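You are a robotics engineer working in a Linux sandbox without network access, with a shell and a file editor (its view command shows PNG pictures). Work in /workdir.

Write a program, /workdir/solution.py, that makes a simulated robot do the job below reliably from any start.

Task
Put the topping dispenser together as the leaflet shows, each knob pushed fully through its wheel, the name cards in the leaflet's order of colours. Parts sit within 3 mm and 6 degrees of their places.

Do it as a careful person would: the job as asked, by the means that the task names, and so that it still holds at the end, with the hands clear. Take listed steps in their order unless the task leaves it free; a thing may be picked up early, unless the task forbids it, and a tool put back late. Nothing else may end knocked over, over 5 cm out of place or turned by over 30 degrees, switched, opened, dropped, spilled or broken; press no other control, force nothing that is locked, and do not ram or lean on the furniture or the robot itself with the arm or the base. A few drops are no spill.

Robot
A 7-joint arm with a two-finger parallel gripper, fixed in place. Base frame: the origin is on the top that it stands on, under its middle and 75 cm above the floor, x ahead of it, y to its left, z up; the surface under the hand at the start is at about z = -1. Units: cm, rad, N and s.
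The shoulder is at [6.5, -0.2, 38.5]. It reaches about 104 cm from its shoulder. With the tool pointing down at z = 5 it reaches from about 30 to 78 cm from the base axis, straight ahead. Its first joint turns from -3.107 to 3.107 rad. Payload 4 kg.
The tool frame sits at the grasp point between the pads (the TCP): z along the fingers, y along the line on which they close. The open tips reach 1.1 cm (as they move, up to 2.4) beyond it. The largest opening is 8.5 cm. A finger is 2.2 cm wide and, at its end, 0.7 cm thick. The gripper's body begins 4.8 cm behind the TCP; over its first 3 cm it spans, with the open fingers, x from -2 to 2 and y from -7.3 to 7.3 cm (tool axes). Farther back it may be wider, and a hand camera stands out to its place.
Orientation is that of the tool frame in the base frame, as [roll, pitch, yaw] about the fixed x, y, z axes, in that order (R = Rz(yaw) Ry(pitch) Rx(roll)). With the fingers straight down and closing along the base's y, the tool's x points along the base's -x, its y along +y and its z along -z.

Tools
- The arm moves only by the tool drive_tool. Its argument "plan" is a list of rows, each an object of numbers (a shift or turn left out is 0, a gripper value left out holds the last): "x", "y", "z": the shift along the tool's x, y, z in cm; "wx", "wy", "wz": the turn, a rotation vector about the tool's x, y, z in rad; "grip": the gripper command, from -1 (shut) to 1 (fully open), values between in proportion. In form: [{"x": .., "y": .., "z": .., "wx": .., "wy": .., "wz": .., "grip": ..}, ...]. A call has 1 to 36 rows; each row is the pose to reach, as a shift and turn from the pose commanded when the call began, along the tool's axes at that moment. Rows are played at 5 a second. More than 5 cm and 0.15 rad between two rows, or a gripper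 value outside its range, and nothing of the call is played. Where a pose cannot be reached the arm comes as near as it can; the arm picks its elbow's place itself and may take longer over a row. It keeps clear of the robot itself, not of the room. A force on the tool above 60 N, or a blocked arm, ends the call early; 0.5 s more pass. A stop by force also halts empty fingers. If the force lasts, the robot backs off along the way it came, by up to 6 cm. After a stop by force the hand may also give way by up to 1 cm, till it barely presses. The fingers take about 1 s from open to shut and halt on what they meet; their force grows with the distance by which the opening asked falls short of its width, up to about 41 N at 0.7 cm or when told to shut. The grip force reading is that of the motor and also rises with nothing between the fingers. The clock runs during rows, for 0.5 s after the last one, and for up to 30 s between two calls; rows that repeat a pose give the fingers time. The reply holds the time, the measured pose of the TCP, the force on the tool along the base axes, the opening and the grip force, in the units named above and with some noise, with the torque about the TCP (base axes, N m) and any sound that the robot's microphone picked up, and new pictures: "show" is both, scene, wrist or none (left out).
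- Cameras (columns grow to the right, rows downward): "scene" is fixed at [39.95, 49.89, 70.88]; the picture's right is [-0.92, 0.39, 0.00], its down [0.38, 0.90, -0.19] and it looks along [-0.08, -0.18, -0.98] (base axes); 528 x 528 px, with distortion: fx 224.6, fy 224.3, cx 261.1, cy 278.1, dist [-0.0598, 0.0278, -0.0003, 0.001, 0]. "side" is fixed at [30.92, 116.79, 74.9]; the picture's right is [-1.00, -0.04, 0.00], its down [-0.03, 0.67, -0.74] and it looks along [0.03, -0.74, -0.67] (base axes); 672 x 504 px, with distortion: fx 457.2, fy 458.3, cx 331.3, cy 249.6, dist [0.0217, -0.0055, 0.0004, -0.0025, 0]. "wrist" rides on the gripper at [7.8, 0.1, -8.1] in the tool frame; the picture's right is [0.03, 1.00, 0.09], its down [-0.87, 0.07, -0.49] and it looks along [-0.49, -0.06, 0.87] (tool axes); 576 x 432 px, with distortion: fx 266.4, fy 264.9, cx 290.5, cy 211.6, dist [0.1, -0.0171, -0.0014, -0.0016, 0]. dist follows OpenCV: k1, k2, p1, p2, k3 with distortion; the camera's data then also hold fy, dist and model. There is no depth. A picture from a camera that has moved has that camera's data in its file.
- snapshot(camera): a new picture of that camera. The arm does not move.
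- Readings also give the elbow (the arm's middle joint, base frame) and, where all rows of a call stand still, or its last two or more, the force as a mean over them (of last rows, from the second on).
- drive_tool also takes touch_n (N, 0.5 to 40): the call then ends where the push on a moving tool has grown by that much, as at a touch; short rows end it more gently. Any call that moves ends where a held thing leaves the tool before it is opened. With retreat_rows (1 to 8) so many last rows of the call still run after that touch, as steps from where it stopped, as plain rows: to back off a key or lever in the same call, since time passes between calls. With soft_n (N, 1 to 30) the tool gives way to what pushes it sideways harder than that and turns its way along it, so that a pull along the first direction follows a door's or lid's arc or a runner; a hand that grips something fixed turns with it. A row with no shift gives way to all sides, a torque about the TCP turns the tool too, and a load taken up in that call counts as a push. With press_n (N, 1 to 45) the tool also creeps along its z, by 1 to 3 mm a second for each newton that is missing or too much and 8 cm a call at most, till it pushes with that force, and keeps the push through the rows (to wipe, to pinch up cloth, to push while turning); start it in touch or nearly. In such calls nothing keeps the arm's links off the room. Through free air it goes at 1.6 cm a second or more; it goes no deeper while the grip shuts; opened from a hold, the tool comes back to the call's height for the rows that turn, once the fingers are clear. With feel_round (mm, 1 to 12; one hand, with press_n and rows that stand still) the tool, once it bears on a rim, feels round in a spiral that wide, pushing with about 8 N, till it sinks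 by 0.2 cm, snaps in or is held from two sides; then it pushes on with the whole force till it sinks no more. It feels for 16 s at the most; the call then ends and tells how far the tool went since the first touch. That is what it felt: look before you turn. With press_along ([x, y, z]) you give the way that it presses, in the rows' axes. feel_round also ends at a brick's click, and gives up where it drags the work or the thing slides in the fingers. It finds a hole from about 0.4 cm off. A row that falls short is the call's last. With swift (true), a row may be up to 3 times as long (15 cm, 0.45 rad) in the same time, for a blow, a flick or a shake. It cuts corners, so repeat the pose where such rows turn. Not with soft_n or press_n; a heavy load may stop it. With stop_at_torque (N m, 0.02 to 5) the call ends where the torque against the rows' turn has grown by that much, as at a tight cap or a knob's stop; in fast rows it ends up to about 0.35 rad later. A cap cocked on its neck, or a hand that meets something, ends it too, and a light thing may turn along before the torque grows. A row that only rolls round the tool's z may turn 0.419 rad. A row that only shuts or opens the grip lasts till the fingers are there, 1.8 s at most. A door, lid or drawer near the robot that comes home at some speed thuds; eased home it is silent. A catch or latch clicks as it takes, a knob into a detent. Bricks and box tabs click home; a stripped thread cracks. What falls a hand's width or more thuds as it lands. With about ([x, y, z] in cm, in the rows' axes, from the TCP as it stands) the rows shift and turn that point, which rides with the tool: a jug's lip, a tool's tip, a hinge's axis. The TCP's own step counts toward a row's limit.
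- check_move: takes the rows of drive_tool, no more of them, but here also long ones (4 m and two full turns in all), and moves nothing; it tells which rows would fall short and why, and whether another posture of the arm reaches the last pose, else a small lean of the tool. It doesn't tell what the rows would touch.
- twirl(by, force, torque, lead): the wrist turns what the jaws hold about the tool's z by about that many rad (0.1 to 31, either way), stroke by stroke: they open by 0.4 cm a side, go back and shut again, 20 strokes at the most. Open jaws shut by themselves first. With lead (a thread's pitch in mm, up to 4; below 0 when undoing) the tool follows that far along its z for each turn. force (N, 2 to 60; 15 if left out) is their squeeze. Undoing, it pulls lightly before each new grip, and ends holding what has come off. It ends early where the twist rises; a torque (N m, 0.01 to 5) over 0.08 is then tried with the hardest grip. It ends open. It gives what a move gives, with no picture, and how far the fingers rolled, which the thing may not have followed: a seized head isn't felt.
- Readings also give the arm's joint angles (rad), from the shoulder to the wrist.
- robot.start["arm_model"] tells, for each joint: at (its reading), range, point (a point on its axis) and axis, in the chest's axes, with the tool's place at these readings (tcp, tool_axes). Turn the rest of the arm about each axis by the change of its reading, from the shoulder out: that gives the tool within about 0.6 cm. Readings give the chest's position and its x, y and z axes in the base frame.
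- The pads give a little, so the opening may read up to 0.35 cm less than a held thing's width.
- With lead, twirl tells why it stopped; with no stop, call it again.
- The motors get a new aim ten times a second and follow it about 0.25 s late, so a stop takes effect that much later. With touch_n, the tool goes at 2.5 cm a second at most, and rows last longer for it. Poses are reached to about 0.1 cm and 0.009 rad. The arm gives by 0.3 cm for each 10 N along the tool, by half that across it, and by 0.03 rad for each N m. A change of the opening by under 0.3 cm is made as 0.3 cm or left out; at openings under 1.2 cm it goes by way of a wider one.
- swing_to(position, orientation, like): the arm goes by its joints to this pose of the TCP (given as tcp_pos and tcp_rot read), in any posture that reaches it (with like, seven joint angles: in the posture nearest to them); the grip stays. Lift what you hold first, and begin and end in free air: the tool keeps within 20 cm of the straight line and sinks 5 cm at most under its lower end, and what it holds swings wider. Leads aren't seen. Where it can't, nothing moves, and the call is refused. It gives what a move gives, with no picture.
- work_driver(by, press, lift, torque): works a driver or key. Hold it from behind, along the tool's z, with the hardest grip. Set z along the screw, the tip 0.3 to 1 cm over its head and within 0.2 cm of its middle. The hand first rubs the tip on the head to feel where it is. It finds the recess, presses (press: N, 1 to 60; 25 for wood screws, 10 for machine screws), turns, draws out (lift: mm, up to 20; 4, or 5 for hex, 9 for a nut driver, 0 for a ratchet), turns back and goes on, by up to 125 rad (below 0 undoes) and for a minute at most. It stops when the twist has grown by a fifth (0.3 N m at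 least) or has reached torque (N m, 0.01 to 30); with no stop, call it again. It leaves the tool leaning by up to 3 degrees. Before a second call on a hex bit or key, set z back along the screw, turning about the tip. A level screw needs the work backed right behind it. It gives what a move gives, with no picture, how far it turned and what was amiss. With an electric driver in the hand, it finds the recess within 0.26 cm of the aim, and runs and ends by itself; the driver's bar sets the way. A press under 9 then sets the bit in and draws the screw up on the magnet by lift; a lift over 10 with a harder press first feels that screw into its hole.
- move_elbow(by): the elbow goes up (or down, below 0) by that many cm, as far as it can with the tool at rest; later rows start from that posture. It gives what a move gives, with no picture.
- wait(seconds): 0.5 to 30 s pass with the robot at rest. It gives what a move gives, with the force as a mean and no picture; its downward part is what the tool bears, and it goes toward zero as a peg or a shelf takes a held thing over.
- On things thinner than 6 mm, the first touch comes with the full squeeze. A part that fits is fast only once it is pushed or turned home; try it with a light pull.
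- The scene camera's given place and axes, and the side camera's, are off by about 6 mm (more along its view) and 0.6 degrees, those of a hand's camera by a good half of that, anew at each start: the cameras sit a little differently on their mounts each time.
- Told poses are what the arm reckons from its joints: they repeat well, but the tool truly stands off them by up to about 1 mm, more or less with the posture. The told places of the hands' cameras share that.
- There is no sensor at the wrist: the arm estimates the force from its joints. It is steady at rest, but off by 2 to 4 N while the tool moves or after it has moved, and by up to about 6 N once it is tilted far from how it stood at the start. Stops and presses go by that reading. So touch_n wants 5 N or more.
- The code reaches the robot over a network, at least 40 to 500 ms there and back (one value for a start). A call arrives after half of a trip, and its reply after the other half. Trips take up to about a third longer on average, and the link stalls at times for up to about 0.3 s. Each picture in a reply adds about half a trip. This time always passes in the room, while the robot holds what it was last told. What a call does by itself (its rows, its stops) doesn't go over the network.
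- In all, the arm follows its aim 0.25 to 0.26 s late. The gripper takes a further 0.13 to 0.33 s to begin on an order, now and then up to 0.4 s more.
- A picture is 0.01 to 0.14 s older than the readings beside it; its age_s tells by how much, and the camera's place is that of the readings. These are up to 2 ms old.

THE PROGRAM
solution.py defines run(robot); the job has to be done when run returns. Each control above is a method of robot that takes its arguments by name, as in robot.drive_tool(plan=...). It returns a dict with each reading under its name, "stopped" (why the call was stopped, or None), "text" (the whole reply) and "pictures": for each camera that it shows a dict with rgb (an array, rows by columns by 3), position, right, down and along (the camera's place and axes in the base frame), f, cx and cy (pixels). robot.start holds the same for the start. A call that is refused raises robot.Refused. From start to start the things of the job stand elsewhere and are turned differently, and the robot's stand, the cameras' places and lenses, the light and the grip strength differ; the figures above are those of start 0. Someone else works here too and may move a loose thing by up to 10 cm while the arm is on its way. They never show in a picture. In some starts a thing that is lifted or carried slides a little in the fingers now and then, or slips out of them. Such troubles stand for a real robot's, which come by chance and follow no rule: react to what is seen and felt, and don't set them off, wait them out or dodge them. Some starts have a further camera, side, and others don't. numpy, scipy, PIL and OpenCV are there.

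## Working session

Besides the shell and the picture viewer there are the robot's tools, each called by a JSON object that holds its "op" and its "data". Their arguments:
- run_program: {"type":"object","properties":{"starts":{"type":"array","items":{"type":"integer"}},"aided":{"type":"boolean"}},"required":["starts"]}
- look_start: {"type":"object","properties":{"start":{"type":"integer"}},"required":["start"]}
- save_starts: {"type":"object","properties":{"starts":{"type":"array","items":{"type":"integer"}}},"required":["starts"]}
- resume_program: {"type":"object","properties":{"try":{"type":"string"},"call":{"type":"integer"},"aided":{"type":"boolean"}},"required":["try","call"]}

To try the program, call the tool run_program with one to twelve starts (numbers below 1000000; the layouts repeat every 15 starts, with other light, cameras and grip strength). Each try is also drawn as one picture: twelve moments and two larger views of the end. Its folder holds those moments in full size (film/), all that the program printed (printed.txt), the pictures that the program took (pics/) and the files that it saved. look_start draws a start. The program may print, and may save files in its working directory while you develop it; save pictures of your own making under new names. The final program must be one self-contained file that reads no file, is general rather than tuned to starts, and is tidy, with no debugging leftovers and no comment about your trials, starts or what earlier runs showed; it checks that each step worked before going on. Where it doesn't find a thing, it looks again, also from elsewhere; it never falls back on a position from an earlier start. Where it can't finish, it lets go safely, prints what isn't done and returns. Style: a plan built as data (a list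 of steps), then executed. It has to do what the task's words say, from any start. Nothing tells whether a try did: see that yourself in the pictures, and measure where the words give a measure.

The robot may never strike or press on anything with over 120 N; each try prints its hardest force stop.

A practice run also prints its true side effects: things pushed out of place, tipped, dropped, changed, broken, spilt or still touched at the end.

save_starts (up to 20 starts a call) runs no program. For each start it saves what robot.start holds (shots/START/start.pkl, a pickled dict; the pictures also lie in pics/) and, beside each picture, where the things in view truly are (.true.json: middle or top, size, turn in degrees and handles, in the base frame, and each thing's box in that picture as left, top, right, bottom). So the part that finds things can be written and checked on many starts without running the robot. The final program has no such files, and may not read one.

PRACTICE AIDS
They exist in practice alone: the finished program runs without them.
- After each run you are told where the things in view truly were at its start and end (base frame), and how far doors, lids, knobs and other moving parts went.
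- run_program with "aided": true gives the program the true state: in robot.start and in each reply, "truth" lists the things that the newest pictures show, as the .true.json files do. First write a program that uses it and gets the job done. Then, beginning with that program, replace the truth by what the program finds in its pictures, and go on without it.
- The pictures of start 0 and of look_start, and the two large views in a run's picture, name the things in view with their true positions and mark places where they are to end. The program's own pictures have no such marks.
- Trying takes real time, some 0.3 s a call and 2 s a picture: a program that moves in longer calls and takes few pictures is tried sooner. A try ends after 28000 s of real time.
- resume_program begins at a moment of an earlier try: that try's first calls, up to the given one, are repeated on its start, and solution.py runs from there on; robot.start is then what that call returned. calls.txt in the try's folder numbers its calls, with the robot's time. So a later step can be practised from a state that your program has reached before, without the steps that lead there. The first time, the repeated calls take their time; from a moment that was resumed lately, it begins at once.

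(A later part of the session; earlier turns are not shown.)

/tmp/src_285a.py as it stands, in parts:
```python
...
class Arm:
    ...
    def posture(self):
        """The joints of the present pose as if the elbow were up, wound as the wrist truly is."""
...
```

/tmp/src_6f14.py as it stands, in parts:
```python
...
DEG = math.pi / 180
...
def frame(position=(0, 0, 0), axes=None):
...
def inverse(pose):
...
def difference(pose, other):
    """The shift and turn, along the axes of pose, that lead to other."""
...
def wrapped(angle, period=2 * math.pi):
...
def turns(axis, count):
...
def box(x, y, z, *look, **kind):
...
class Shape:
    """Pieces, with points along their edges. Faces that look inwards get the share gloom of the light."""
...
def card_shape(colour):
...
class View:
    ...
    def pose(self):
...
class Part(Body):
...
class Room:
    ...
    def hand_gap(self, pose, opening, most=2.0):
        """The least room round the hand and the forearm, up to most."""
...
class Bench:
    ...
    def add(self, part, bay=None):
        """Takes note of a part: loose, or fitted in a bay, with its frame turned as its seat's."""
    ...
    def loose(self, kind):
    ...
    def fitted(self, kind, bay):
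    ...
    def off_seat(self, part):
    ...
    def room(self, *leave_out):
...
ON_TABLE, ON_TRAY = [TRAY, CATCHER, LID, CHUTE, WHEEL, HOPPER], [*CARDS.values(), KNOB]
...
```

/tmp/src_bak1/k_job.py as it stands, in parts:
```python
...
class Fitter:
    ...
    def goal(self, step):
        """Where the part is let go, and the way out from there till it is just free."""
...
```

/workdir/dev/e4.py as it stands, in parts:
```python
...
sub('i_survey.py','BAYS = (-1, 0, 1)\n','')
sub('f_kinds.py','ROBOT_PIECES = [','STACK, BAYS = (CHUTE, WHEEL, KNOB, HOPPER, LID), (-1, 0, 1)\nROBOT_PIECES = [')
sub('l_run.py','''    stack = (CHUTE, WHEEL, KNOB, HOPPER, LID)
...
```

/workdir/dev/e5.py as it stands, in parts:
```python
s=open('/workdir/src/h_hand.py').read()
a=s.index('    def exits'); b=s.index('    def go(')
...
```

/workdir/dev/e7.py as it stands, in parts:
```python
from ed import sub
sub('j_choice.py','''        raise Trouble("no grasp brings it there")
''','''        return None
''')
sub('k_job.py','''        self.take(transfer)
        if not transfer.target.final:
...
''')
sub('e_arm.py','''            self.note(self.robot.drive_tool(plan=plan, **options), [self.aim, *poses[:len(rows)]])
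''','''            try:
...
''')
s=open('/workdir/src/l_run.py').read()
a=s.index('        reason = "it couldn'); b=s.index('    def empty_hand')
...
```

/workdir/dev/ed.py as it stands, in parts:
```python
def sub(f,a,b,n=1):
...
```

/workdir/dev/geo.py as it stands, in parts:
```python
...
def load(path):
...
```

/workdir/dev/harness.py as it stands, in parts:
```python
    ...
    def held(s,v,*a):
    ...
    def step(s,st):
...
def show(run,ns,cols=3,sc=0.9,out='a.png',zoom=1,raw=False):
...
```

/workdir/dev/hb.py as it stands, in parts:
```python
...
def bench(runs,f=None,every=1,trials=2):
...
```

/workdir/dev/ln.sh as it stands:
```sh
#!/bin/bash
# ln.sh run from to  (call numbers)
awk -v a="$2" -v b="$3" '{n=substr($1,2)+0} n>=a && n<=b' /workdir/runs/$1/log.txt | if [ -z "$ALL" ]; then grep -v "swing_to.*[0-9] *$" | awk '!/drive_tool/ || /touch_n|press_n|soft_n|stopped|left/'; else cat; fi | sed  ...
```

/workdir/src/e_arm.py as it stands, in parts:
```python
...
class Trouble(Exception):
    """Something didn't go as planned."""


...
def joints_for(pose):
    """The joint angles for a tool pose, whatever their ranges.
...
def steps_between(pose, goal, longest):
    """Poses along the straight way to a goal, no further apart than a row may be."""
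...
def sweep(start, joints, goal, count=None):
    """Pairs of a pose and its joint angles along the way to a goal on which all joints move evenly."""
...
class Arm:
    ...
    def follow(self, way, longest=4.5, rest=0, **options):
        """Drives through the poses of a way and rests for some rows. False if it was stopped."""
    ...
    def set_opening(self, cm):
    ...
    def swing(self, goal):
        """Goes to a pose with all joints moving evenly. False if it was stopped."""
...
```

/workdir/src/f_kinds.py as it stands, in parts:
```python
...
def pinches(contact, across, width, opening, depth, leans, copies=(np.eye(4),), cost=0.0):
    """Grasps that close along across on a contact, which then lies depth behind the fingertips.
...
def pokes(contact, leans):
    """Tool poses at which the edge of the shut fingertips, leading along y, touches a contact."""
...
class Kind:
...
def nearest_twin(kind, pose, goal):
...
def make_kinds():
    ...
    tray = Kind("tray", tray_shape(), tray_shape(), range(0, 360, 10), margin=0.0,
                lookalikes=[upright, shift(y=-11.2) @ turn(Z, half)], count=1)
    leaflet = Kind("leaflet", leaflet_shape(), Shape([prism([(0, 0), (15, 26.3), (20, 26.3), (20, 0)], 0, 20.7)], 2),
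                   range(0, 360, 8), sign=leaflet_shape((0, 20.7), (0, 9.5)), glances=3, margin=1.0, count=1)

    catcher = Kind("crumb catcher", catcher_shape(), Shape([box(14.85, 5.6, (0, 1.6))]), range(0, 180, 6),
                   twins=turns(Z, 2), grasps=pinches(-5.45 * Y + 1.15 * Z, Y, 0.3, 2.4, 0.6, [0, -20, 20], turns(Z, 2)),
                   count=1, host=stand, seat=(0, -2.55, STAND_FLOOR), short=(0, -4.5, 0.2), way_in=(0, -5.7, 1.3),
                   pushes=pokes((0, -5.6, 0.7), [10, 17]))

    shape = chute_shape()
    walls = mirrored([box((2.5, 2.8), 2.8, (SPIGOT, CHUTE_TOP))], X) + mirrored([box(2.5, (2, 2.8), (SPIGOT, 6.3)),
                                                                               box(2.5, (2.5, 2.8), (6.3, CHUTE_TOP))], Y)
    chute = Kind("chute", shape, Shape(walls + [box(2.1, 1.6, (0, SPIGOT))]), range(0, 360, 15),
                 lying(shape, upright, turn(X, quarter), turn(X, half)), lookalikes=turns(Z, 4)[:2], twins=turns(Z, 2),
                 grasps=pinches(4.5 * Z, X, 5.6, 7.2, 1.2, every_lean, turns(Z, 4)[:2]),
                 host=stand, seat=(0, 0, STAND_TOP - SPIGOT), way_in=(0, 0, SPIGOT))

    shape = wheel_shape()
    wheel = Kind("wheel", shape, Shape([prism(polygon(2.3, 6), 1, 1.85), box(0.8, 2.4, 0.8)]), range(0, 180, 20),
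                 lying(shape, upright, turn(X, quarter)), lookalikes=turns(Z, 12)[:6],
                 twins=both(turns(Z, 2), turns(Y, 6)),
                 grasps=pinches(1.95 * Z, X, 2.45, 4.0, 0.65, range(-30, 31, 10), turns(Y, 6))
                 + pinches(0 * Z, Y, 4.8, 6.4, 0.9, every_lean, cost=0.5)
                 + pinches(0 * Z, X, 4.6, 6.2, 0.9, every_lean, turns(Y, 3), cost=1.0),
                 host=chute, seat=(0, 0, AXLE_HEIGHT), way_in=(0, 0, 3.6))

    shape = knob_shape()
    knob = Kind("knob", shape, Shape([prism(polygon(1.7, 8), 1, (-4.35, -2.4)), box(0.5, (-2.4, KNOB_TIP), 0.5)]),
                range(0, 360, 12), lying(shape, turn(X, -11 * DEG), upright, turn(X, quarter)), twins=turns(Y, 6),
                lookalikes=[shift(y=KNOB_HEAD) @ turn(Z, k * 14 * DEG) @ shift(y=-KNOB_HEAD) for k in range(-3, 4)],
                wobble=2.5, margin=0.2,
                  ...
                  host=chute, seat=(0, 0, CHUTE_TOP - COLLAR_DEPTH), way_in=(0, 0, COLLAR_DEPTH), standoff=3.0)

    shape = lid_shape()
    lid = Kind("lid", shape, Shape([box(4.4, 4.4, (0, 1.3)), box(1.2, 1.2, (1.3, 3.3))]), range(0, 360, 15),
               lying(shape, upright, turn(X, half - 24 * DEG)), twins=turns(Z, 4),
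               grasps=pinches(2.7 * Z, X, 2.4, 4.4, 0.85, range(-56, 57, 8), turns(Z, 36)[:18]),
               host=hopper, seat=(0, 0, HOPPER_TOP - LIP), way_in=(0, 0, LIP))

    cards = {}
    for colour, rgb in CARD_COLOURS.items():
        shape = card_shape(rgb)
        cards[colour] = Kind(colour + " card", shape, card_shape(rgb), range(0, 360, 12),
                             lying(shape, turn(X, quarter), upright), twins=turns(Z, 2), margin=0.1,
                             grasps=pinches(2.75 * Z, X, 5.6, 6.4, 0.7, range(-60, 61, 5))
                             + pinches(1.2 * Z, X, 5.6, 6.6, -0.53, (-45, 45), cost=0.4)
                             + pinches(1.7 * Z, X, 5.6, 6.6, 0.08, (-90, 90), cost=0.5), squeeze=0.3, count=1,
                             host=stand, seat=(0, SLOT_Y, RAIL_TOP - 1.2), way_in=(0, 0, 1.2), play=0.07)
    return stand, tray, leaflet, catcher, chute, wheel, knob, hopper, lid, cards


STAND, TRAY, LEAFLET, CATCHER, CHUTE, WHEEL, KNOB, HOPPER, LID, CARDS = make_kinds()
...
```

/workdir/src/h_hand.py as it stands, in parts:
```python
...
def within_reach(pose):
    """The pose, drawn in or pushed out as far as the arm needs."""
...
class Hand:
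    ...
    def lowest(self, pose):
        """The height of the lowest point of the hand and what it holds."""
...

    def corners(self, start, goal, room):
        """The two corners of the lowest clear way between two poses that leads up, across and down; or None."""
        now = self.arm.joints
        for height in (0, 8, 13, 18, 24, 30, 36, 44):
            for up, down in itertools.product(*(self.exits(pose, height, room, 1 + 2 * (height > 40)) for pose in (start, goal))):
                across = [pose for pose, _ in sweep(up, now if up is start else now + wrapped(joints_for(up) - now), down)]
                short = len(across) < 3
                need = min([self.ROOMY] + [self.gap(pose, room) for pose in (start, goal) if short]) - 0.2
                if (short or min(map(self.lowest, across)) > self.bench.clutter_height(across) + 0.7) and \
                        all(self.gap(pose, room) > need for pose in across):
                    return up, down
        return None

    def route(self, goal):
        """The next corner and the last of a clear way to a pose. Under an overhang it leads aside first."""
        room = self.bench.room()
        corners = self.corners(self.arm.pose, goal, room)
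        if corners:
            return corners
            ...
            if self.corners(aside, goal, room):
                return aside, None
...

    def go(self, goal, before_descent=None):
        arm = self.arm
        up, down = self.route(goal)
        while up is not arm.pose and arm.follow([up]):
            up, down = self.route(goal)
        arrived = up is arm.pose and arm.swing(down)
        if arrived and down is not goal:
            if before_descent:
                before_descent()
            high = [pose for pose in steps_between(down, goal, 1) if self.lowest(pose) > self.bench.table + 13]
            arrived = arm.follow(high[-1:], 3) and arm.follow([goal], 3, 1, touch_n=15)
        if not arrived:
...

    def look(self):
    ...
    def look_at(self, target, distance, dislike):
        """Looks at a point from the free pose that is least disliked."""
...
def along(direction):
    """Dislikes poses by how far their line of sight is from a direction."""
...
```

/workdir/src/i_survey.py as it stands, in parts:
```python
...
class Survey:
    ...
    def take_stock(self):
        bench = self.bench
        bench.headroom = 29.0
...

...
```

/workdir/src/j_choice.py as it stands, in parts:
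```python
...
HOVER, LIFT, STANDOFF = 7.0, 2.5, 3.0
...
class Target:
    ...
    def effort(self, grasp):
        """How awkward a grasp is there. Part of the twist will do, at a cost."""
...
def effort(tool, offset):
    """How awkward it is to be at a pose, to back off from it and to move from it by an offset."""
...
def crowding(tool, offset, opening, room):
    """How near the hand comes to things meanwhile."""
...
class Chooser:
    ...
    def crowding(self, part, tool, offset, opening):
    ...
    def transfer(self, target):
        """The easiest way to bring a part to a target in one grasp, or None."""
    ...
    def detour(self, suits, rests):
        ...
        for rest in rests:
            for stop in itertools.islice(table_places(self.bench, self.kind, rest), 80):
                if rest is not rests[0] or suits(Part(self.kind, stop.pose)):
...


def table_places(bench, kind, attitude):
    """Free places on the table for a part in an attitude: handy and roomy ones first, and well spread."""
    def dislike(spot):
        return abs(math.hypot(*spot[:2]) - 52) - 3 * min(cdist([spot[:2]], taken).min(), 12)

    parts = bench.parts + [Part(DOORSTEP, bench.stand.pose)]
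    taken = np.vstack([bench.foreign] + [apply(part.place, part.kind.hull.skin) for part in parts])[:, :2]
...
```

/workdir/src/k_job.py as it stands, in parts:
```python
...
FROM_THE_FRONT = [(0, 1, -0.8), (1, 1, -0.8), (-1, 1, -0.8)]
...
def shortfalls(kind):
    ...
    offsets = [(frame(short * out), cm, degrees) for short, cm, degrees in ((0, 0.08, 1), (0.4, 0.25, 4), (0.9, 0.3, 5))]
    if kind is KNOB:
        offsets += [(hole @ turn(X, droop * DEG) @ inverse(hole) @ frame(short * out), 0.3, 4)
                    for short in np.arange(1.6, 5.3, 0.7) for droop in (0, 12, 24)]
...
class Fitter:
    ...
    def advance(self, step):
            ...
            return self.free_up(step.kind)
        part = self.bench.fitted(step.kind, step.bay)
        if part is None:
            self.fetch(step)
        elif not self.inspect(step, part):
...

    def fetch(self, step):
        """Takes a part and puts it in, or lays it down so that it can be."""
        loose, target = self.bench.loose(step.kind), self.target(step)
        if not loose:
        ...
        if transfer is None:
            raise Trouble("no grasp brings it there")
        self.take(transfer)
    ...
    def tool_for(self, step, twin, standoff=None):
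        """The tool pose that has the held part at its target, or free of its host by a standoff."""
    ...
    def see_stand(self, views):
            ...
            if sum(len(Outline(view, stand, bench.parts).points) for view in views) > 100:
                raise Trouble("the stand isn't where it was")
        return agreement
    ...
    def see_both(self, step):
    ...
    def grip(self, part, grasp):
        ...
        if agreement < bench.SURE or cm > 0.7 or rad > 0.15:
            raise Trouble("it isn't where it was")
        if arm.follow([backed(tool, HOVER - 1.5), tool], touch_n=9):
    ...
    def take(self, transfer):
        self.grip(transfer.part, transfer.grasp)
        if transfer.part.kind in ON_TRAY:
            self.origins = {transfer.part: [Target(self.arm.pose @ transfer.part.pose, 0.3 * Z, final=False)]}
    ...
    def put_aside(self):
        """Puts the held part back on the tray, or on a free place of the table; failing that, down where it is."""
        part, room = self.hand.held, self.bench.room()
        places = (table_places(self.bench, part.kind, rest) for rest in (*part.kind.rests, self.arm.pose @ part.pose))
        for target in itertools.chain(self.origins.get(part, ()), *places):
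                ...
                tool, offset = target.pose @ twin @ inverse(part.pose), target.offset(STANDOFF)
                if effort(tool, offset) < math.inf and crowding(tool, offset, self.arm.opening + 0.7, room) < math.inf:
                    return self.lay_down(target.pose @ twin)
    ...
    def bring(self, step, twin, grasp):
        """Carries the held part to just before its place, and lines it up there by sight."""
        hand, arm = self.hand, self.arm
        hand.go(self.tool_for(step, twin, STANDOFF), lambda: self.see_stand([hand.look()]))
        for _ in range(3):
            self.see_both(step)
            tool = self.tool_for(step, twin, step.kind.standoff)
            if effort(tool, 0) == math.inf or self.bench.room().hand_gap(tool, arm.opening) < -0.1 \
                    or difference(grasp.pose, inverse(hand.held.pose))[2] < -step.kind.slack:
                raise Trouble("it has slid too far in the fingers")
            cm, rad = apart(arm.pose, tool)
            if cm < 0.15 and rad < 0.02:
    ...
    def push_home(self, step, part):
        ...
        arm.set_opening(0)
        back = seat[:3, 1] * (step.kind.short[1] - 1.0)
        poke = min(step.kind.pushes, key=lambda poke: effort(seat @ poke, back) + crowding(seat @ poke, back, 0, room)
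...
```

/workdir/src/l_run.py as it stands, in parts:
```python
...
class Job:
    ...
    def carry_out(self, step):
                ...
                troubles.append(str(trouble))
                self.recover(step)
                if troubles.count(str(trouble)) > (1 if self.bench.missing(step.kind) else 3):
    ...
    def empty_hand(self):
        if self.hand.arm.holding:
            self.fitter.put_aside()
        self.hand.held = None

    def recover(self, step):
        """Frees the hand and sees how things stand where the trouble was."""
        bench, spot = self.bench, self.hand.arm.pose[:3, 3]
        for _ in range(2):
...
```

```bash
cd /workdir; grep -h "slipped out\|left the tool" runs/03[89]*/log.txt | cut -c1-160; cat dev/lib.py | head -80
```

```text
[188 363s]     drive_tool 2  [43.7  35.22 13.04] F [1.7, 1.1, -0.2] w 0.0 20.5 stopped in row 2: the held thing left the tool; the commanded pose is now the mea
[188 363s] TROUBLE in follow it slipped out of the fingers
[587 1268s]     drive_tool 25  [27.22 37.11 14.9 ] F [0.1, -0.6, -2.4] w 0.99 0.0 stopped in row 11: the held thing left the tool; the commanded pose is now the
[587 1268s] TROUBLE in follow it slipped out of the fingers
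[632 1411s]     drive_tool 25  [26.38 38.82 14.66] F [0.5, 1.4, 0.6] w 0.69 0.1 stopped in row 4: the held thing left the tool; the commanded pose is now the me
[632 1411s] TROUBLE in follow it slipped out of the fingers
[336 924s]     drive_tool 3 {'touch_n': 15} [53.92  1.65  8.86] F [2.3, -2.0, -0.8] w 0.95 0.0 stopped in row 2: the held thing left the tool; the commanded pos
[336 924s] TROUBLE in follow it slipped out of the fingers
[367 987s] TROUBLE in follow it slipped out of the fingers
[301 719s]     swing_to 0 {'position': [42.20237677655082, 56.43259277800484, 12.999999999999982], 'like': [0.9753468744066348, 1.1856391940616953, 0.0, 0.72457
[301 719s] TROUBLE in go it slipped out of the fingers
[424 1006s]     drive_tool 5  [42.49 62.55  7.54] F [-0.4, 1.3, -2.0] w 0.99 0.2 stopped in row 5: the held thing left the tool; the commanded pose is now the m
[424 1006s] TROUBLE in advance it slipped out of the fingers
[202 531s]     drive_tool 1  [36.47 77.15  7.99] F [1.4, 4.3, 0.2] w 1.52 0.0 stopped in row 1: the held thing left the tool; the commanded pose is now the meas
[202 531s] TROUBLE in go it slipped out of the fingers
[203 533s]     drive_tool 4  [36.44 77.17 11.22] F [0.9, 3.9, 0.6] w 1.52 0.1 stopped in row 1: the held thing left the tool; the commanded pose is now the meas
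[203 533s] TROUBLE in go the arm didn't get there (stopped in row 1: the held thing left the tool; the commanded pose is now the measured one)
[219 575s]     swing_to 0 {'position': [49.701163820056735, 9.637953069385349, 17.999999999999993], 'like': [0.550382878059429, 0.7427399168725718, -2.081668171
[219 575s] TROUBLE in go it slipped out of the fingers
[375 1046s]     drive_tool 2  [31.05 58.21 13.01] F [-0.1, 0.2, 1.1] w 0.99 0.0 stopped in row 2: the held thing left the tool; the commanded pose is now the me
[375 1046s] TROUBLE in go it slipped out of the fingers
[688 1569s]     swing_to 0 {'position': [45.68666410411456, 30.386610895951904, 24.000000000000004], 'like': [0.49075304448560764, 0.8550154723223256, -1.387778
[688 1569s] TROUBLE in go it slipped out of the fingers
[319 710s]     drive_tool 25  [39.7   8.54 15.  ] F [0.6, 1.0, 0.7] w 0.87 0.1 stopped in row 22: the held thing left the tool; the commanded pose is now the me
[319 710s] TROUBLE in drive_home it slipped out of the fingers
import os
for _k in ("OMP_NUM_THREADS","OPENBLAS_NUM_THREADS"): os.environ[_k]="1"
import glob,pickle,json,sys,os
from PIL import Image
_src=''.join(open(f).read() for f in sorted(glob.glob('/workdir/src/*.py')))
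import hashlib
_f=f'/tmp/src_{hashlib.md5(_src.encode()).hexdigest()[:4]}.py'; open(_f,'w').write(_src)
exec(compile(_src,_f,'exec'))
np.set_printoptions(precision=3,suppress=True,linewidth=170)
def tool_of(o): return frame(o['tcp_pos'],Rotation.from_euler('xyz',o['tcp_rot']).as_matrix())
def pkv(run,n,cam):
    f=glob.glob(f'/workdir/runs/{run}*/m_{n:02d}_*.pkl')[0]
    o=pickle.load(open(f,'rb'))
    v=View(list(o['pictures'].values())[0],cam,[Body(Shape(fingers(o['gripper_width']),0.25),tool_of(o))]); v.o=o; v.name=f.split('/')[-1]
    return v
def overlay(view,bodies,others=(),sc=2,crop=True,gamma=0.8):
    im=cv2.resize(view.rgb,None,fx=sc,fy=sc,interpolation=cv2.INTER_CUBIC); im=(255*(im/255.)**gamma).astype(np.uint8)
    allp=[]
    for b in bodies:
        o=Outline(view,b,others,most=2000)
        if not len(o.points): continue
        o.search(2.5); r=o.residuals()[0]; px=o.locate()[1]; allp.append(px)
        for p,s,m in zip(px,o.strength,r):
            col=(255,0,0) if s==0 else (0,255,0) if abs(m)<0.7 else (255,255,0)
            q=(p+0.5)*sc-0.5
            cv2.circle(im,(int(round(q[0])),int(round(q[1]))),1,col,-1)
    if crop and allp:
        a=np.vstack(allp); lo=np.maximum(a.min(0)-25,0)*sc; hi=(a.max(0)+25)*sc
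        im=im[int(lo[1]):int(hi[1]),int(lo[0]):int(hi[0])]
    return np.ascontiguousarray(im)
def mont(ims,cols,sc,out):
    ims=[cv2.resize(i,None,fx=sc,fy=sc,interpolation=cv2.INTER_CUBIC if sc>1 else cv2.INTER_AREA) if sc!=1 else i for i in ims]
    rows=[ims[i:i+cols] for i in range(0,len(ims),cols)]
    W=np.zeros((sum(max(i.shape[0] for i in r) for r in rows),max(sum(i.shape[1] for i in r) for r in rows),3),np.uint8); y=0
    for r in rows:
        x=0
        for i in r: W[y:y+i.shape[0],x:x+i.shape[1]]=i; x+=i.shape[1]
        y+=max(i.shape[0] for i in r)
    Image.fromarray(W).save('/workdir/v/'+out)
def plane(v,pose,ax,at,ur,vr,s=40,grid=1.0,gamma=0.7):
    """view rectified on the plane axis ax = at of pose; first other axis to the right, second upward"""
    a=np.arange(ur[0],ur[1],1/s);b=np.arange(vr[1],vr[0],-1/s)
    A,B=np.meshgrid(a,b); P=np.insert(np.stack([A,B],-1),ax,at,axis=-1)
    uv=v.project(apply(pose,P)).astype(np.float32)
    im=cv2.remap(v.rgb,uv[...,0],uv[...,1],cv2.INTER_CUBIC); im=(255*(im/255.)**gamma).astype(np.uint8)
    xs=np.arange(np.ceil(ur[0]/grid)*grid,ur[1],grid); ys=np.arange(np.ceil(vr[0]/grid)*grid,vr[1],grid)
    for x in xs:
        for y in ys:
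            cv2.drawMarker(im,(int(round((x-ur[0])*s)),int(round((vr[1]-y)*s))),(255,0,255) if abs(x)<1e-6 or abs(y)<1e-6 else (255,255,0),cv2.MARKER_CROSS,5,1)
        cv2.putText(im,f'{x:g}',(int((x-ur[0])*s)-4,12),0,0.4,(255,0,0),1)
    for y in ys: cv2.putText(im,f'{y:g}',(1,int((vr[1]-y)*s)+4),0,0.4,(255,0,0),1)
    return im
def edge_report(sight,others=(),reach=4,minn=6):
    """per straight edge: the 2-dof offset that the views ask for"""
    G={}
    for v,b in sight:
        o=Outline(v,b,others,most=5000)
        if not len(o.points): continue
        o.search(reach); r,J,_=o.residuals()
        for p,t,s,m,j in zip(o.points,o.tangents,o.strength,r,J):
            if s<0.3: continue
            t=t*np.sign(t[np.abs(t).argmax()]); base=p-t*(p@t)
            G.setdefault((tuple(t.round(2)+0.),tuple(base.round(2)+0.)),[]).append((m,*j[:3]))
    for k,L in sorted(G.items()):
        if len(L)<minn: continue
        L=np.array(L); w=np.ones(len(L))
        for _ in range(6):
            N=L[:,1:].T@(L[:,1:]*w[:,None])+np.eye(3)*4; d=np.linalg.solve(N,L[:,1:].T@(L[:,0]*w)); w=1/(1+((L[:,0]-L[:,1:]@d)/0.5)**2)
        print(np.array(k[0]),np.array(k[1]),'n',len(L),'->',(np.array(k[1])+d).round(2),'sd',np.sqrt(np.diag(np.linalg.inv(N))).round(2))
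def rest(x,y,z,yaw): return shift(x,y,z)@turn(Z,yaw*DEG)
def truth(s):
    T={}
    for f in glob.glob(f'/workdir/shots/{s%15}/pics/*.true.json'):
        for t in json.load(open(f))['things']: T[(t['name'],tuple(t['centre']))]=t
    return list(T.values())
def true_stand(s):
    t=[t for t in truth(s) if 'stand' in t['name']][0]
    return rest(t['centre'][0],t['centre'][1],t['foot_top_z'][0],t['yaw'])@shift(0,1.3,0)

KINDS={k.name:k for k in [STAND,TRAY,LEAFLET,CATCHER,CHUTE,WHEEL,KNOB,HOPPER,LID,ROBOT,*CARDS.values()]}
```

```bash
cd /workdir; ALL=1 W=130 dev/ln.sh 039_start46 47 61 | grep -v snapshot | head -40; ls runs/039_start46 runs/039_start46/film; sed -n 80,140p dev/lib.py
```

```text
[47 settle leaflet 0.92 0.01 -0.02 -0.07 / -0.2 0.1 0.0
[47 ('orange', 'purple', 'teal')
[47 STEP 0 crumb catcher (middle) 14:15:43
[47 take crumb catcher [50.3 18.8 -0.3] tilt 0 w 0.3
[48 2 [16.69 50.55 13.03] F [2.6, -2.6, 0.8] w 2.41 0.1 
[49 swing_to 0 [55.77 18.34 12.97] F [-0.3, -2.2, -0.9] w 2.41 0 
[50 3 t15 [55.73 18.34 9.62] F [1.1, -1.8, 0.8] w 2.41 0 
[51 settle crumb catcher 0.87 -0.05 0.05 -0.01 / -0.2 -0.1 -0.0
[52 3 t9 [55.69 18.23 2.6 ] F [-0.4, -5.5, 0.1] w 2.41 0 
[53 2 [55.68 18.25 2.65] F [-0.2, -5.6, 0.0] w 0.29 40.0 
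[54 5 [55.69 18.25 5.2 ] F [0.7, -5.1, -3.7] w 0.29 40.1 
[55 held 0.85 0.01 0 0 / 0.3 -0.2 0.0
[56 swing_to 0 [48.6 19.81 5.57] F [8.2, -1.8, -1.5] w 0.58 43.3 
[57 held 0.33 0.01 -0.02 1.46 / 0.5 3.1 0.0
[57 stand 0.16 0 0 0 / 0 0.0 0.0
[58 3 t9 [46.98 20. 6.66] F [7.5, -4.4, -2.3] w 0.47 41.8 stopped in row 3: TOUCH
[59 2 [47.93 19.86 6.91] F [4.1, -5.5, -3.1] w 0.36 40.9 
[60 held 0.58 0.04 -0.02 1.07 / 0.4 8.0 -0.4
[60 stand 0.32 0 0 0 / 0 0.0 0.0
[61 4 t9 [45.69 19.32 7.25] F [2.0, -5.8, -1.6] w 0.32 40.1 stopped in row 4: TOUCH
runs/039_start46:
calls.txt
film
film.png
log.txt
mine
pics
printed.txt
rec.pkl
solution.py

runs/039_start46/film:
00_0s.png
01_42s.png
02_147s.png
03_216s.png
04_301s.png
05_476s.png
06_670s.png
07_1047s.png
08_1228s.png
09_1435s.png
10_1770s.png
11_1981s.png
KINDS={k.name:k for k in [STAND,TRAY,LEAFLET,CATCHER,CHUTE,WHEEL,KNOB,HOPPER,LID,ROBOT,*CARDS.values()]}
class Proxy:
    """records the calls"""
    def __init__(s,robot,n=0): s.r=robot; s.start=robot.start; s.Refused=robot.Refused; s.n=n; s.log=open('log.txt','w',buffering=1); s.rec=open('rec.pkl','wb'); s.dump('start',{},robot.start); s.t=0
    def dump(s,name,kw,o):
        if 'wrist' in o.get('pictures',{}): os.makedirs('mine',exist_ok=True); cv2.imwrite(f'mine/{s.n:03d}.png',np.asarray(o['pictures']['wrist']['rgb'],np.uint8)[...,::-1],[cv2.IMWRITE_PNG_COMPRESSION,1])
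        o=dict(o); o['pictures']={c:{k:v for k,v in p.items() if k!='rgb'} for c,p in o.get('pictures',{}).items()}
        pickle.dump((s.n,name,kw,o),s.rec); s.rec.flush()
    def say(s,*a): print(f'[{s.n} {s.t:.0f}s]',*a,file=s.log)
    def __getattr__(s,name):
        def call(**kw):
            o=getattr(s.r,name)(**kw); s.n+=1; s.dump(name,kw,o); s.t=o.get('time',s.t)
            if name!='snapshot':
                s.say('   ',name,len(kw.get('plan',[])),{k:v for k,v in kw.items() if k!='plan'} or '',np.round(o['tcp_pos'],2),'F',o['force'],'w',o['gripper_width'],o['grip_force'],o['stopped'] or '')
            return o
        return call
def records(run):
    d=glob.glob(f'/workdir/runs/{run}*')[0]; f=open(d+'/rec.pkl','rb'); R={}
    while True:
        try: n,name,kw,o=pickle.load(f)
        except EOFError: return d,R
        R[n]=(name,kw,o)
def picture(d,R,n):
    p=dict(R[n][2]['pictures']['wrist']); p['rgb']=np.array(Image.open(f'{d}/mine/{n:03d}.png').convert('RGB')); return p
def all_views(run,cam,mount=None):
    d,R=records(run); V={}; w=8.5
    if mount is None: mount=inverse(tool_of(R[0][2]))@told_pose(R[0][2]['pictures']['wrist'])
    for n,(name,kw,o) in R.items():
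        w=o.get('gripper_width',w)
        if name=='snapshot':
            p=picture(d,R,n); V[n]=View(p,cam,[Body(finger_shape(round(w,1)),told_pose(p)@inverse(mount))]); V[n].n=n
    return V
def calibrated(run):
    s=int(run.split('start')[1]); cam=Camera(); B=Bench(); V=all_views(run,cam); vs=list(V.values())[:22]
    B.stand=Part(STAND,true_stand(s)); B.parts.append(B.stand)
    bel=[Belief(B.stand,1.5,(0.02,0.02,3)),Belief(cam,(0.3,0.3,0.6),0.4)]
    for r in ((16,12,8,5),(8,4,2.5,2)): a=fit([(v,B.stand) for v in vs],bel,B.parts,r)
    B.level(); return s,cam,B,V
def true_parts(s,kind,table):
    z={'wheel':2.05,'knob':2.25,'card':0.4}.get(kind.name.split()[-1],0)
    return [Part(kind,rest(*t['centre'][:2],table+z,t['yaw'])) for t in truth(s) if t['name'].endswith(kind.name.split()[-1])]
```

```bash
cd /workdir/dev; python - <<E
from harness import *
show('039_start46',[47,51,55],3,0.8)
E
```

```text
(no output)
```

View /workdir/v/a.png

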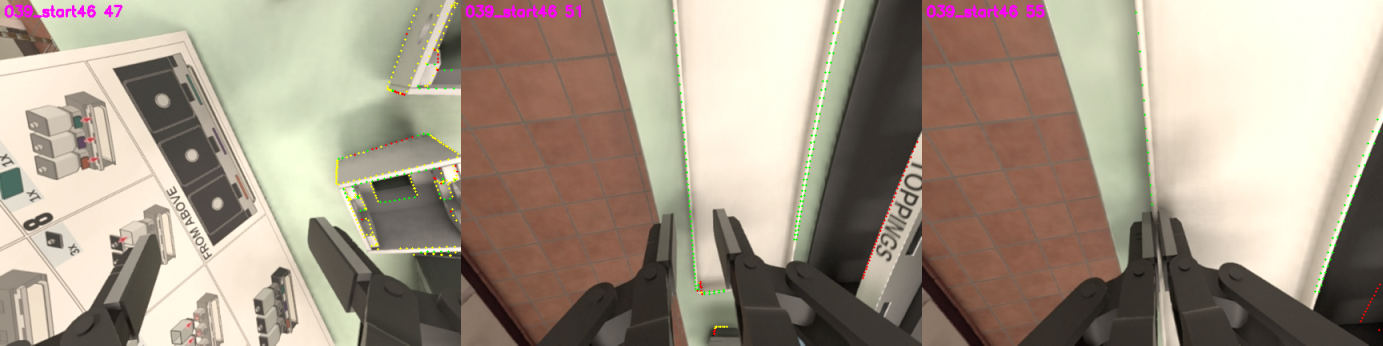

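```bash
cd /workdir; nproc; free -g | head -2; for r in runs/039*; do echo $r $(grep "STEP 0 " $r/log.txt | awk '{print $NF}') $(grep "STEP 8 " $r/log.txt | awk '{print $NF}') $(grep "STEP 11 " $r/log.txt | awk '{print $NF}') $(grep "STEP 24" $r/log.txt | awk '{print $NF}') $(grep -c snapshot $r/calls.txt) $(wc -l < $r/calls.txt); done; df -h /workdir | tail -1; python - <<E
import json,glob
f=glob.glob('/workdir/shots/3/pics/*scene*.true.json')[0]
for t in json.load(open(f))['things'][:16]: print({k:v for k,v in t.items() if k!='box'} if 'knob' in t['name'] else t['name'])
E
```

```text
2
               total        used        free      shared  buff/cache   available
Mem:               3           0           3           0           0           3
runs/039_start38 14:17:08 14:22:20 14:57:56 15:05:44 309 846
runs/039_start41 14:16:49 14:21:30 14:51:22 15:00:29 258 689
runs/039_start42 14:16:59 14:22:06 14:48:46 14:55:14 247 667
runs/039_start43 14:16:40 14:21:36 14:49:03 14:56:06 243 668
runs/039_start45 14:16:59 14:26:32 14:48:05 14:55:03 261 696
runs/039_start46 14:15:43 14:21:16 14:49:46 15:01:35 316 860
runs/039_start47 14:15:36 14:20:06 14:46:19 14:53:26 248 689
runs/039_start48 14:17:04 14:21:23 14:45:07 14:51:39 222 616
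/dev/vda        252G  5.8G   76G   8% /
topping dispenser stand
crumb catcher
granola name card
wheel chute
portion wheel
{'name': 'dispenser knob', 'centre': [39.4, 46.2, 2.2], 'size': [3.3, 8.7, 3.3], 'yaw': 101.0, 'tilt': 0, 'foot_top_z': [0.6, 3.8]}
topping hopper
hopper lid
raisins name card
wheel chute
portion wheel
{'name': 'dispenser knob', 'centre': [37.5, 52.0, 2.2], 'size': [3.3, 8.7, 3.3], 'yaw': 87.0, 'tilt': 0, 'foot_top_z': [0.6, 3.8]}
topping hopper
hopper lid
almonds name card
wheel chute
```

```bash
cd /workdir; cat runs/*/log.txt | grep -o "stopped.*" | sed 's/[0-9.]\+/N/g' | sort | uniq -c | sort -rn | head; ALL=1 W=150 dev/ln.sh 039_start45 196 222 | grep -v "search\|settle"; ALL=1 W=150 dev/ln.sh 039_start38 712 722 | grep -v "search"
```

```text
    291 stopped in row N: the force on the tool changed by as much as was asked; the commanded pose now lies on the row's line, as far along as the tool got
     12 stopped in row N: the held thing left the tool; the commanded pose is now the measured one
      6 stopped in row N: the force on the tool changed by as much as was asked; the commanded pose now lies on the row's line, as far along as the tool got)
      1 stopped in row N: the held thing left the tool; the commanded pose is now the measured one)
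      1 stopped in row N: the force on the tool passed its limit at N N (the readings are from after the stop); the commanded pose is now the measured one)
      1 stopped in row N: the force on the tool passed its limit at N N (the readings are from after the stop); the commanded pose is now the measured one
[196 5 t15 [35.13 71.47 6.52] F [0.0, 3.9, -1.1] w 4.0 0 
[198 3 t9 [36.41 77.2 2.96] F [-0.7, 3.3, 0.5] w 4.0 0 
[199 2 [36.46 77.19 3.02] F [-0.8, 3.4, 0.4] w 2.57 30.2 
[200 5 [36.46 77.16 5.52] F [0.8, 5.1, -0.3] w 2.57 29.6 
[201 held 0.57 -0.05 0.01 0.24 / 0 -1.2 -0.1
[202 1 [36.47 77.15 7.99] F [1.4, 4.3, 0.2] w 1.52 0 stopped in row 1: the held thing left the tool; the commanded pose is now the measured one
[202 TROUBLE in go it slipped out of the fingers
[202 look_again [36.5 77.2 8. ]
[203 4 [36.44 77.17 11.22] F [0.9, 3.9, 0.6] w 1.52 0.1 stopped in row 1: the held thing left the tool; the commanded pose is now the measured one
[203 TROUBLE in go the arm didn't get there (stopped in row 1: the held thing left the tool; the commanded pose is now the measured one)
[204 3 [36.39 77.13 23.98] F [1.8, 4.0, -0.2] w 1.52 0.1 
[205 swing_to 0 [42.07 66.17 20.3 ] F [1.1, 1.9, 0.2] w 1.52 0 
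[207 swing_to 0 [34.43 72.14 23.02] F [1.0, 1.1, 0.1] w 1.52 0.1 
[209 swing_to 0 [27.72 69.42 20.68] F [1.4, 2.8, 0.6] w 1.52 0.1 
[210 take wheel [28.9 83.5 1. ] tilt 30 w 4.8
[211 2 [27.74 69.41 20.65] F [1.3, 2.6, 0.6] w 6.48 0 
[212 swing_to 0 [29.08 79.48 8.1 ] F [0.5, 2.0, 0.5] w 6.48 0 
[214 3 t9 [28.96 82.84 2.04] F [0.4, 1.7, 0.1] w 6.48 0 
[215 2 [28.96 82.83 2.08] F [1.1, 2.0, 0.2] w 4.8 32.8 
[216 5 [28.88 82.81 4.56] F [1.3, 1.4, -0.3] w 4.8 33.2 
[217 held 0.76 -0.02 0 -0.01 / -0.1 0.3 -0.0
[217 lay_down [49.8 9. 1.1]
[218 5 [28.77 82.43 24.1 ] F [0.1, 1.5, -1.2] w 4.8 32.9 
[219 swing_to 0 [50.57 11.92 17.79] F [-0.1, 1.2, -0.3] w 3.75 0 the held thing left the tool; the commanded pose is now the measured one
[219 TROUBLE in go it slipped out of the fingers
[219 look_again [50.6 11.9 17.8]
[220 swing_to 0 [45.6 9.83 22.98] F [0.1, 1.1, -0.6] w 3.75 0.1 
[222 swing_to 0 [55.72 6.68 22.48] F [0.6, 1.2, 0.4] w 3.75 0 
[712 3 t9 [31.44 64.72 4.23] F [-4.2, 0.2, -0.6] w 6.44 0 
[713 2 [31.41 64.74 4.22] F [-4.1, 0.4, -0.4] w 5.61 17.1 
[714 5 [31.48 64.74 6.72] F [0.1, -1.2, -3.0] w 5.61 16.9 
[715 held 0.82 0.12 0.01 0.13 / -0.1 -12.9 0.1
[716 6 [31.54 64.68 29.99] F [0.5, 2.0, -1.0] w 5.61 17.0 
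[717 swing_to 0 [34.76 18.61 30. ] F [-0.6, 3.3, 1.2] w 5.61 17.3 
[718 stand 0.84 -0.02 0.07 0 / 0 0.0 -0.1
[719 5 [34.67 18.6 17.55] F [-1.5, 1.1, 1.9] w 5.61 17.4 
[720 2 t15 [34.84 18.62 15.62] F [0.1, 2.2, 1.4] w 5.61 17.3 stopped in row 2: TOUCH
[720 TROUBLE in go the arm didn't get there (stopped in row 2: TOUCH
[720 lay_down [32. 64.7 0.3]
[721 1 [34.97 18.71 18.03] F [-1.6, 1.8, -0.9] w 5.61 17.4 
[722 swing_to 0 [31.49 64.77 12.94] F [-0.7, 1.0, 0.8] w 5.61 17.5 
```

```bash
cd /workdir/dev; cp -r ../src /tmp/src_bak6; python - <<'E'
from ed import sub
# cards
sub('f_kinds.py','''cards[colour] = Kind(colour + " card", shape, card_shape(rgb), range(0, 360, 12),''','''cards[colour] = Kind(colour + " card", shape, hull, range(0, 360, 12),''')
sub('f_kinds.py','''    cards = {}
''','''    cards, hull = {}, Shape([box(2.8, 0.2, (0, 1.5)), box(2.1, 0.2, (0, 3.4))], 0.2)
''')
sub('f_kinds.py','''grasps=pinches(1.95 * Z, X, 2.45, 4.0, 0.65, range(-30, 31, 10), turns(Y, 6))
''','''grasps=pinches(1.95 * Z, X, 2.45, 4.0, 0.9, (-10, 0, 10), turns(Y, 6))
                 + pinches(1.95 * Z, X, 2.45, 4.0, 0.75, (-30, -20, 20, 30), turns(Y, 6))
''')
sub('f_kinds.py','''pushes=pokes((0, -5.6, 0.7), [10, 17]))''','''pushes=pokes((0, -5.6, 0.7), [10, 17]), slack=0.5)''')
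# trouble spot
sub('e_arm.py','''    """Something didn't go as planned."""
''','''    """Something didn't go as planned: at a spot, or else at the hand."""

    def __init__(self, what, spot=None):
        super().__init__(what)
        self.spot = spot
''')
sub('k_job.py','raise Trouble("no grasp brings it there")','raise Trouble("no grasp brings it there", chooser.parts[0].middle)')
sub('k_job.py','''raise Trouble("the stand isn't where it was")''','''raise Trouble("the stand isn't where it was", stand.middle)''')
sub('k_job.py','''raise Trouble("it isn't where it was")''','''raise Trouble("it isn't where it was", part.middle)''')
sub('l_run.py','self.recover(step)','self.recover(step, self.hand.arm.pose[:3, 3] if trouble.spot is None else trouble.spot)')
sub('l_run.py','def recover(self, step):','def recover(self, step, spot):')
sub('l_run.py','bench, spot = self.bench, self.hand.arm.pose[:3, 3]','bench = self.bench')
sub('l_run.py','''            self.fitter.put_aside()
''','''            self.fitter.put_aside()
        elif self.hand.held:
            self.hand.arm.set_opening(self.hand.arm.opening + 1.2)
''')
# carrying
sub('h_hand.py','''    def corners(self, start, goal, room):
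        """The two corners of the lowest clear way between two poses that leads up, across and down; or None."""
''','''    def crossing(self, start, joints, goal):
        """Poses on the way to a goal. The joints move evenly, but what is held goes in a straight line if it can."""
        arc = [pose for pose, _ in sweep(start, joints, goal)]
        points = np.linspace(start[:3, 3], goal[:3, 3], len(arc) + 1)[1:]
        line = [within_reach(frame(point, pose[:3, :3])) for point, pose in zip(points, arc)]
        postures = [joints_for(pose) for pose in line]
        smooth = max(map(strain, postures)) < math.inf and np.abs(np.diff([joints, *postures], axis=0)).max() < 1.5
        return (line if self.held and smooth else arc)[:-1] + [goal]

    def corners(self, start, goal, room):
        """The lowest clear way between two poses that leads up, across and down: its first corner and its crossing."""
''')
sub('h_hand.py','''across = [pose for pose, _ in sweep(up, now if up is start else now + wrapped(joints_for(up) - now), down)]''','''across = self.crossing(up, now if up is start else now + wrapped(joints_for(up) - now), down)''')
sub('h_hand.py','''                    return up, down
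''','''                    return up, across
''')
sub('h_hand.py','''"""The next corner and the last of a clear way to a pose. Under''','''"""The next corner and the crossing of a clear way to a pose. Under''')
sub('h_hand.py','''        up, down = self.route(goal)
        while up is not arm.pose and arm.follow([up]):
            up, down = self.route(goal)
        arrived = up is arm.pose and arm.swing(down)
        if arrived and down is not goal:
            if before_descent:
                before_descent()
            high = [pose for pose in steps_between(down, goal, 1) if self.lowest(pose) > self.bench.table + 13]
''','''        up, across = self.route(goal)
        while up is not arm.pose and arm.follow([up]):
            up, across = self.route(goal)
        arrived = up is arm.pose and arm.cross(across)
        if arrived and across[-1] is not goal:
            if before_descent:
                before_descent()
            high = [pose for pose in steps_between(across[-1], goal, 1) if self.lowest(pose) > self.bench.table + 13]
''')
s=open('../src/e_arm.py').read()
s+='''
    def cross(self, way):
        """Goes to the end of a way, in the usual posture. What is held is carried gently. False if it was stopped."""
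        if self.holding and not self.follow(way, 3.5, rest=1) and self.stopped:
            return False
        return self.swing(way[-1])
'''
open('../src/e_arm.py','w').write(s)
# near places
sub('j_choice.py','''def table_places(bench, kind, attitude):
    """Free places on the table for a part in an attitude: handy and roomy ones first, and well spread."""
    def dislike(spot):
        return abs(math.hypot(*spot[:2]) - 52) - 3 * min(cdist([spot[:2]], taken).min(), 12)

    parts = bench''','''def table_places(bench, part, attitude):
    """Free places on the table for a part in an attitude: near, handy and roomy ones first, and well spread."""
    def dislike(spot):
        return (0.3 * math.dist(spot, middle) + abs(math.hypot(*spot[:2]) - 52)
                - 3 * min(cdist([spot[:2]], taken).min(), 12))

    kind, middle = part.kind, part.middle
    parts = bench''')
sub('j_choice.py','table_places(self.bench, self.kind, rest)','table_places(self.bench, self.parts[0], rest)')
sub('k_job.py','''places = (table_places(self.bench, part.kind, rest) for rest in (*part.kind.rests, self.arm.pose @ part.pose))''','''here = Part(part.kind, self.arm.pose @ part.pose)
        places = (table_places(self.bench, here, rest) for rest in (*part.kind.rests, here.pose))''')
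sub('k_job.py','if transfer.part.kind in ON_TRAY:','if transfer.part.kind in (CATCHER, *ON_TRAY):')
sub('k_job.py','"""Puts the held part back on the tray, or on a free place of the table; failing that, down where it is."""','"""Puts the held part back, or on a free place of the table; failing that, down where it is."""')
sub('k_job.py','''                if effort(tool, offset) < math.inf and crowding(tool, offset, self.arm.opening + 0.7, room) < math.inf:''','''                if effort(tool, offset) < math.inf and crowding(tool, offset, self.arm.opening + 0.7, room) < math.inf:''')
# hold check
sub('k_job.py','''        hand, arm = self.hand, self.arm
        hand.go(self.tool_for(step, twin, STANDOFF), lambda: self.see_stand([hand.look()]))
        for _ in range(3):
            self.see_both(step)
            tool = self.tool_for(step, twin, step.kind.standoff)
            if effort(tool, 0) == math.inf or self.bench.room().hand_gap(tool, arm.opening) < -0.1 \\
                    or difference(grasp.pose, inverse(hand.held.pose))[2] < -step.kind.slack:
                raise Trouble("it has slid too far in the fingers")
            cm, rad''','''        def checked(standoff):
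            tool = self.tool_for(step, twin, standoff)
            if effort(tool, 0) == math.inf or self.bench.room().hand_gap(tool, arm.opening) < -0.1 \\
                    or difference(grasp.pose, inverse(hand.held.pose))[2] < -step.kind.slack:
                raise Trouble("it has slid too far in the fingers")
            return tool

        hand, arm = self.hand, self.arm
        hand.go(checked(STANDOFF), lambda: self.see_stand([hand.look()]))
        for _ in range(3):
            self.see_both(step)
            tool = checked(step.kind.standoff)
            cm, rad''')
# catcher
sub('k_job.py','''        part = self.bench.fitted(step.kind, step.bay)
        if part is None:
''','''        part = self.bench.fitted(step.kind, step.bay) or self.adopt(step)
        if part is None:
''')
sub('k_job.py','''    def fetch(self, step):
        """Takes a part and puts it in, or lays it down so that it can be."""
''','''    def adopt(self, step):
        """Takes a loose part as put in, if it lies so that a push will bring it home."""
        for part in self.bench.loose(step.kind) if step.kind.pushes else ():
            seat = self.bench.seat(step.kind, step.bay)
            x, y, z, _, _, yaw = difference(seat, part.place @ nearest_twin(step.kind, part.place, seat))
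            if abs(x) < 0.8 and -8 < y < 1 and abs(z) < 0.7 and abs(yaw) < 8 * DEG:
                self.bench.parts.remove(part)
                self.bench.add(part, step.bay)
                return part
        return None

    def fetch(self, step):
        """Takes a part and puts it in, or lays it down so that it can be."""
        if step.kind is CATCHER:  # in the hand it will hide the stand
            stand = self.bench.stand
            self.see_stand([self.hand.look_at(stand.middle, 24, along(stand.pose[:3, :3] @ FROM_THE_FRONT[0]))])
''')
sub('k_job.py','''    if kind is KNOB:
        offsets +=''','''    if kind.pushes:
        offsets += [(frame(short * out), 0.4, 2) for short in np.arange(1.7, 8.5, 0.9)]
    if kind is KNOB:
        offsets +=''')
sub('k_job.py','back = seat[:3, 1] * (step.kind.short[1] - 1.0)','back = seat[:3, 1] * (min(step.kind.short[1], self.bench.off_seat(part)[1]) - 1.0)')
E
cat dry.py; grep -n "table_places" *.py | head
```

```text
"""dry run of the choices"""
from harness import *
def dry(h,colours=('orange','purple','teal'),verbose=False):
    B=h.bench; F=Fitter(h); out=[]; arm=h.arm
    def goto(p): h.route(p); arm.pose=arm.aim=p; arm.joints=joints_for(p)
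    def at(p): arm.pose=arm.aim=p; arm.joints=joints_for(p)
    def take(t):
        tool=t.part.place@t.grasp.pose; arm.opening=t.grasp.opening; goto(backed(tool)); B.parts.remove(t.part); t.part.pose=inverse(t.grasp.pose); h.held=t.part; arm.opening=t.grasp.width; at(moved(tool,LIFT*Z))
        if verbose: out.append(f'{t.part.kind.name[:4]}{t.cost:.1f}')
    def put(pose,bay=None):
        p=h.held; tool=pose@inverse(p.pose); h.held=None; p.pose=pose; p.on=None; B.add(p,bay); at(backed(tool))
    def lay(pose): out.append('lay-'+h.held.kind.name); goto(moved(pose@inverse(h.held.pose),3*Z)); put(pose)
    F.take,F.lay_down=take,lay; F.bring=lambda st,tw,g:(goto(F.tool_for(st,tw,STANDOFF)),put(B.seat(st.kind,st.bay)@tw,st.bay)); F.insert=F.work_in=F.push_home=lambda *a:None; F.let_go=lambda *a:None; F.inspect=lambda *a:True
    for st in make_plan(colours):
        try:
            for _ in range(6):
                if F.advance(st): break
            else: out.append(f'LOOP {st}')
        except Trouble as t: out.append(f'FAIL {st} {t} {[p.middle[:2].round().tolist() for p in B.loose(st.kind)]}'); return out
    return out
if __name__=='__main__':
    for run in sys.argv[1:]:
        h,S=load_state(f'/workdir/runs/{run}/mine/step0.pkl'); t=time.time(); print(run,h.bench.stand.pose[:2,3].round(),round(heading(h.bench.stand.pose)/DEG),*dry(h,verbose=True),f'{time.time()-t:.0f}s',flush=True)
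e3.py:64:            for stop in itertools.islice(table_places(self.bench, self.kind, rest), 48):
e3.py:69:            for stop in itertools.islice(table_places(self.bench, self.kind, rest), 48):
remap.py:13:    for i,t in enumerate(itertools.islice(table_places(B,LID,np.eye(4)),0,64,8)): cv2.putText(im,str(i),q(apply(inverse(B.stand.pose),t.pose[:3,3])),0,0.5,(0,0,255),2)
```

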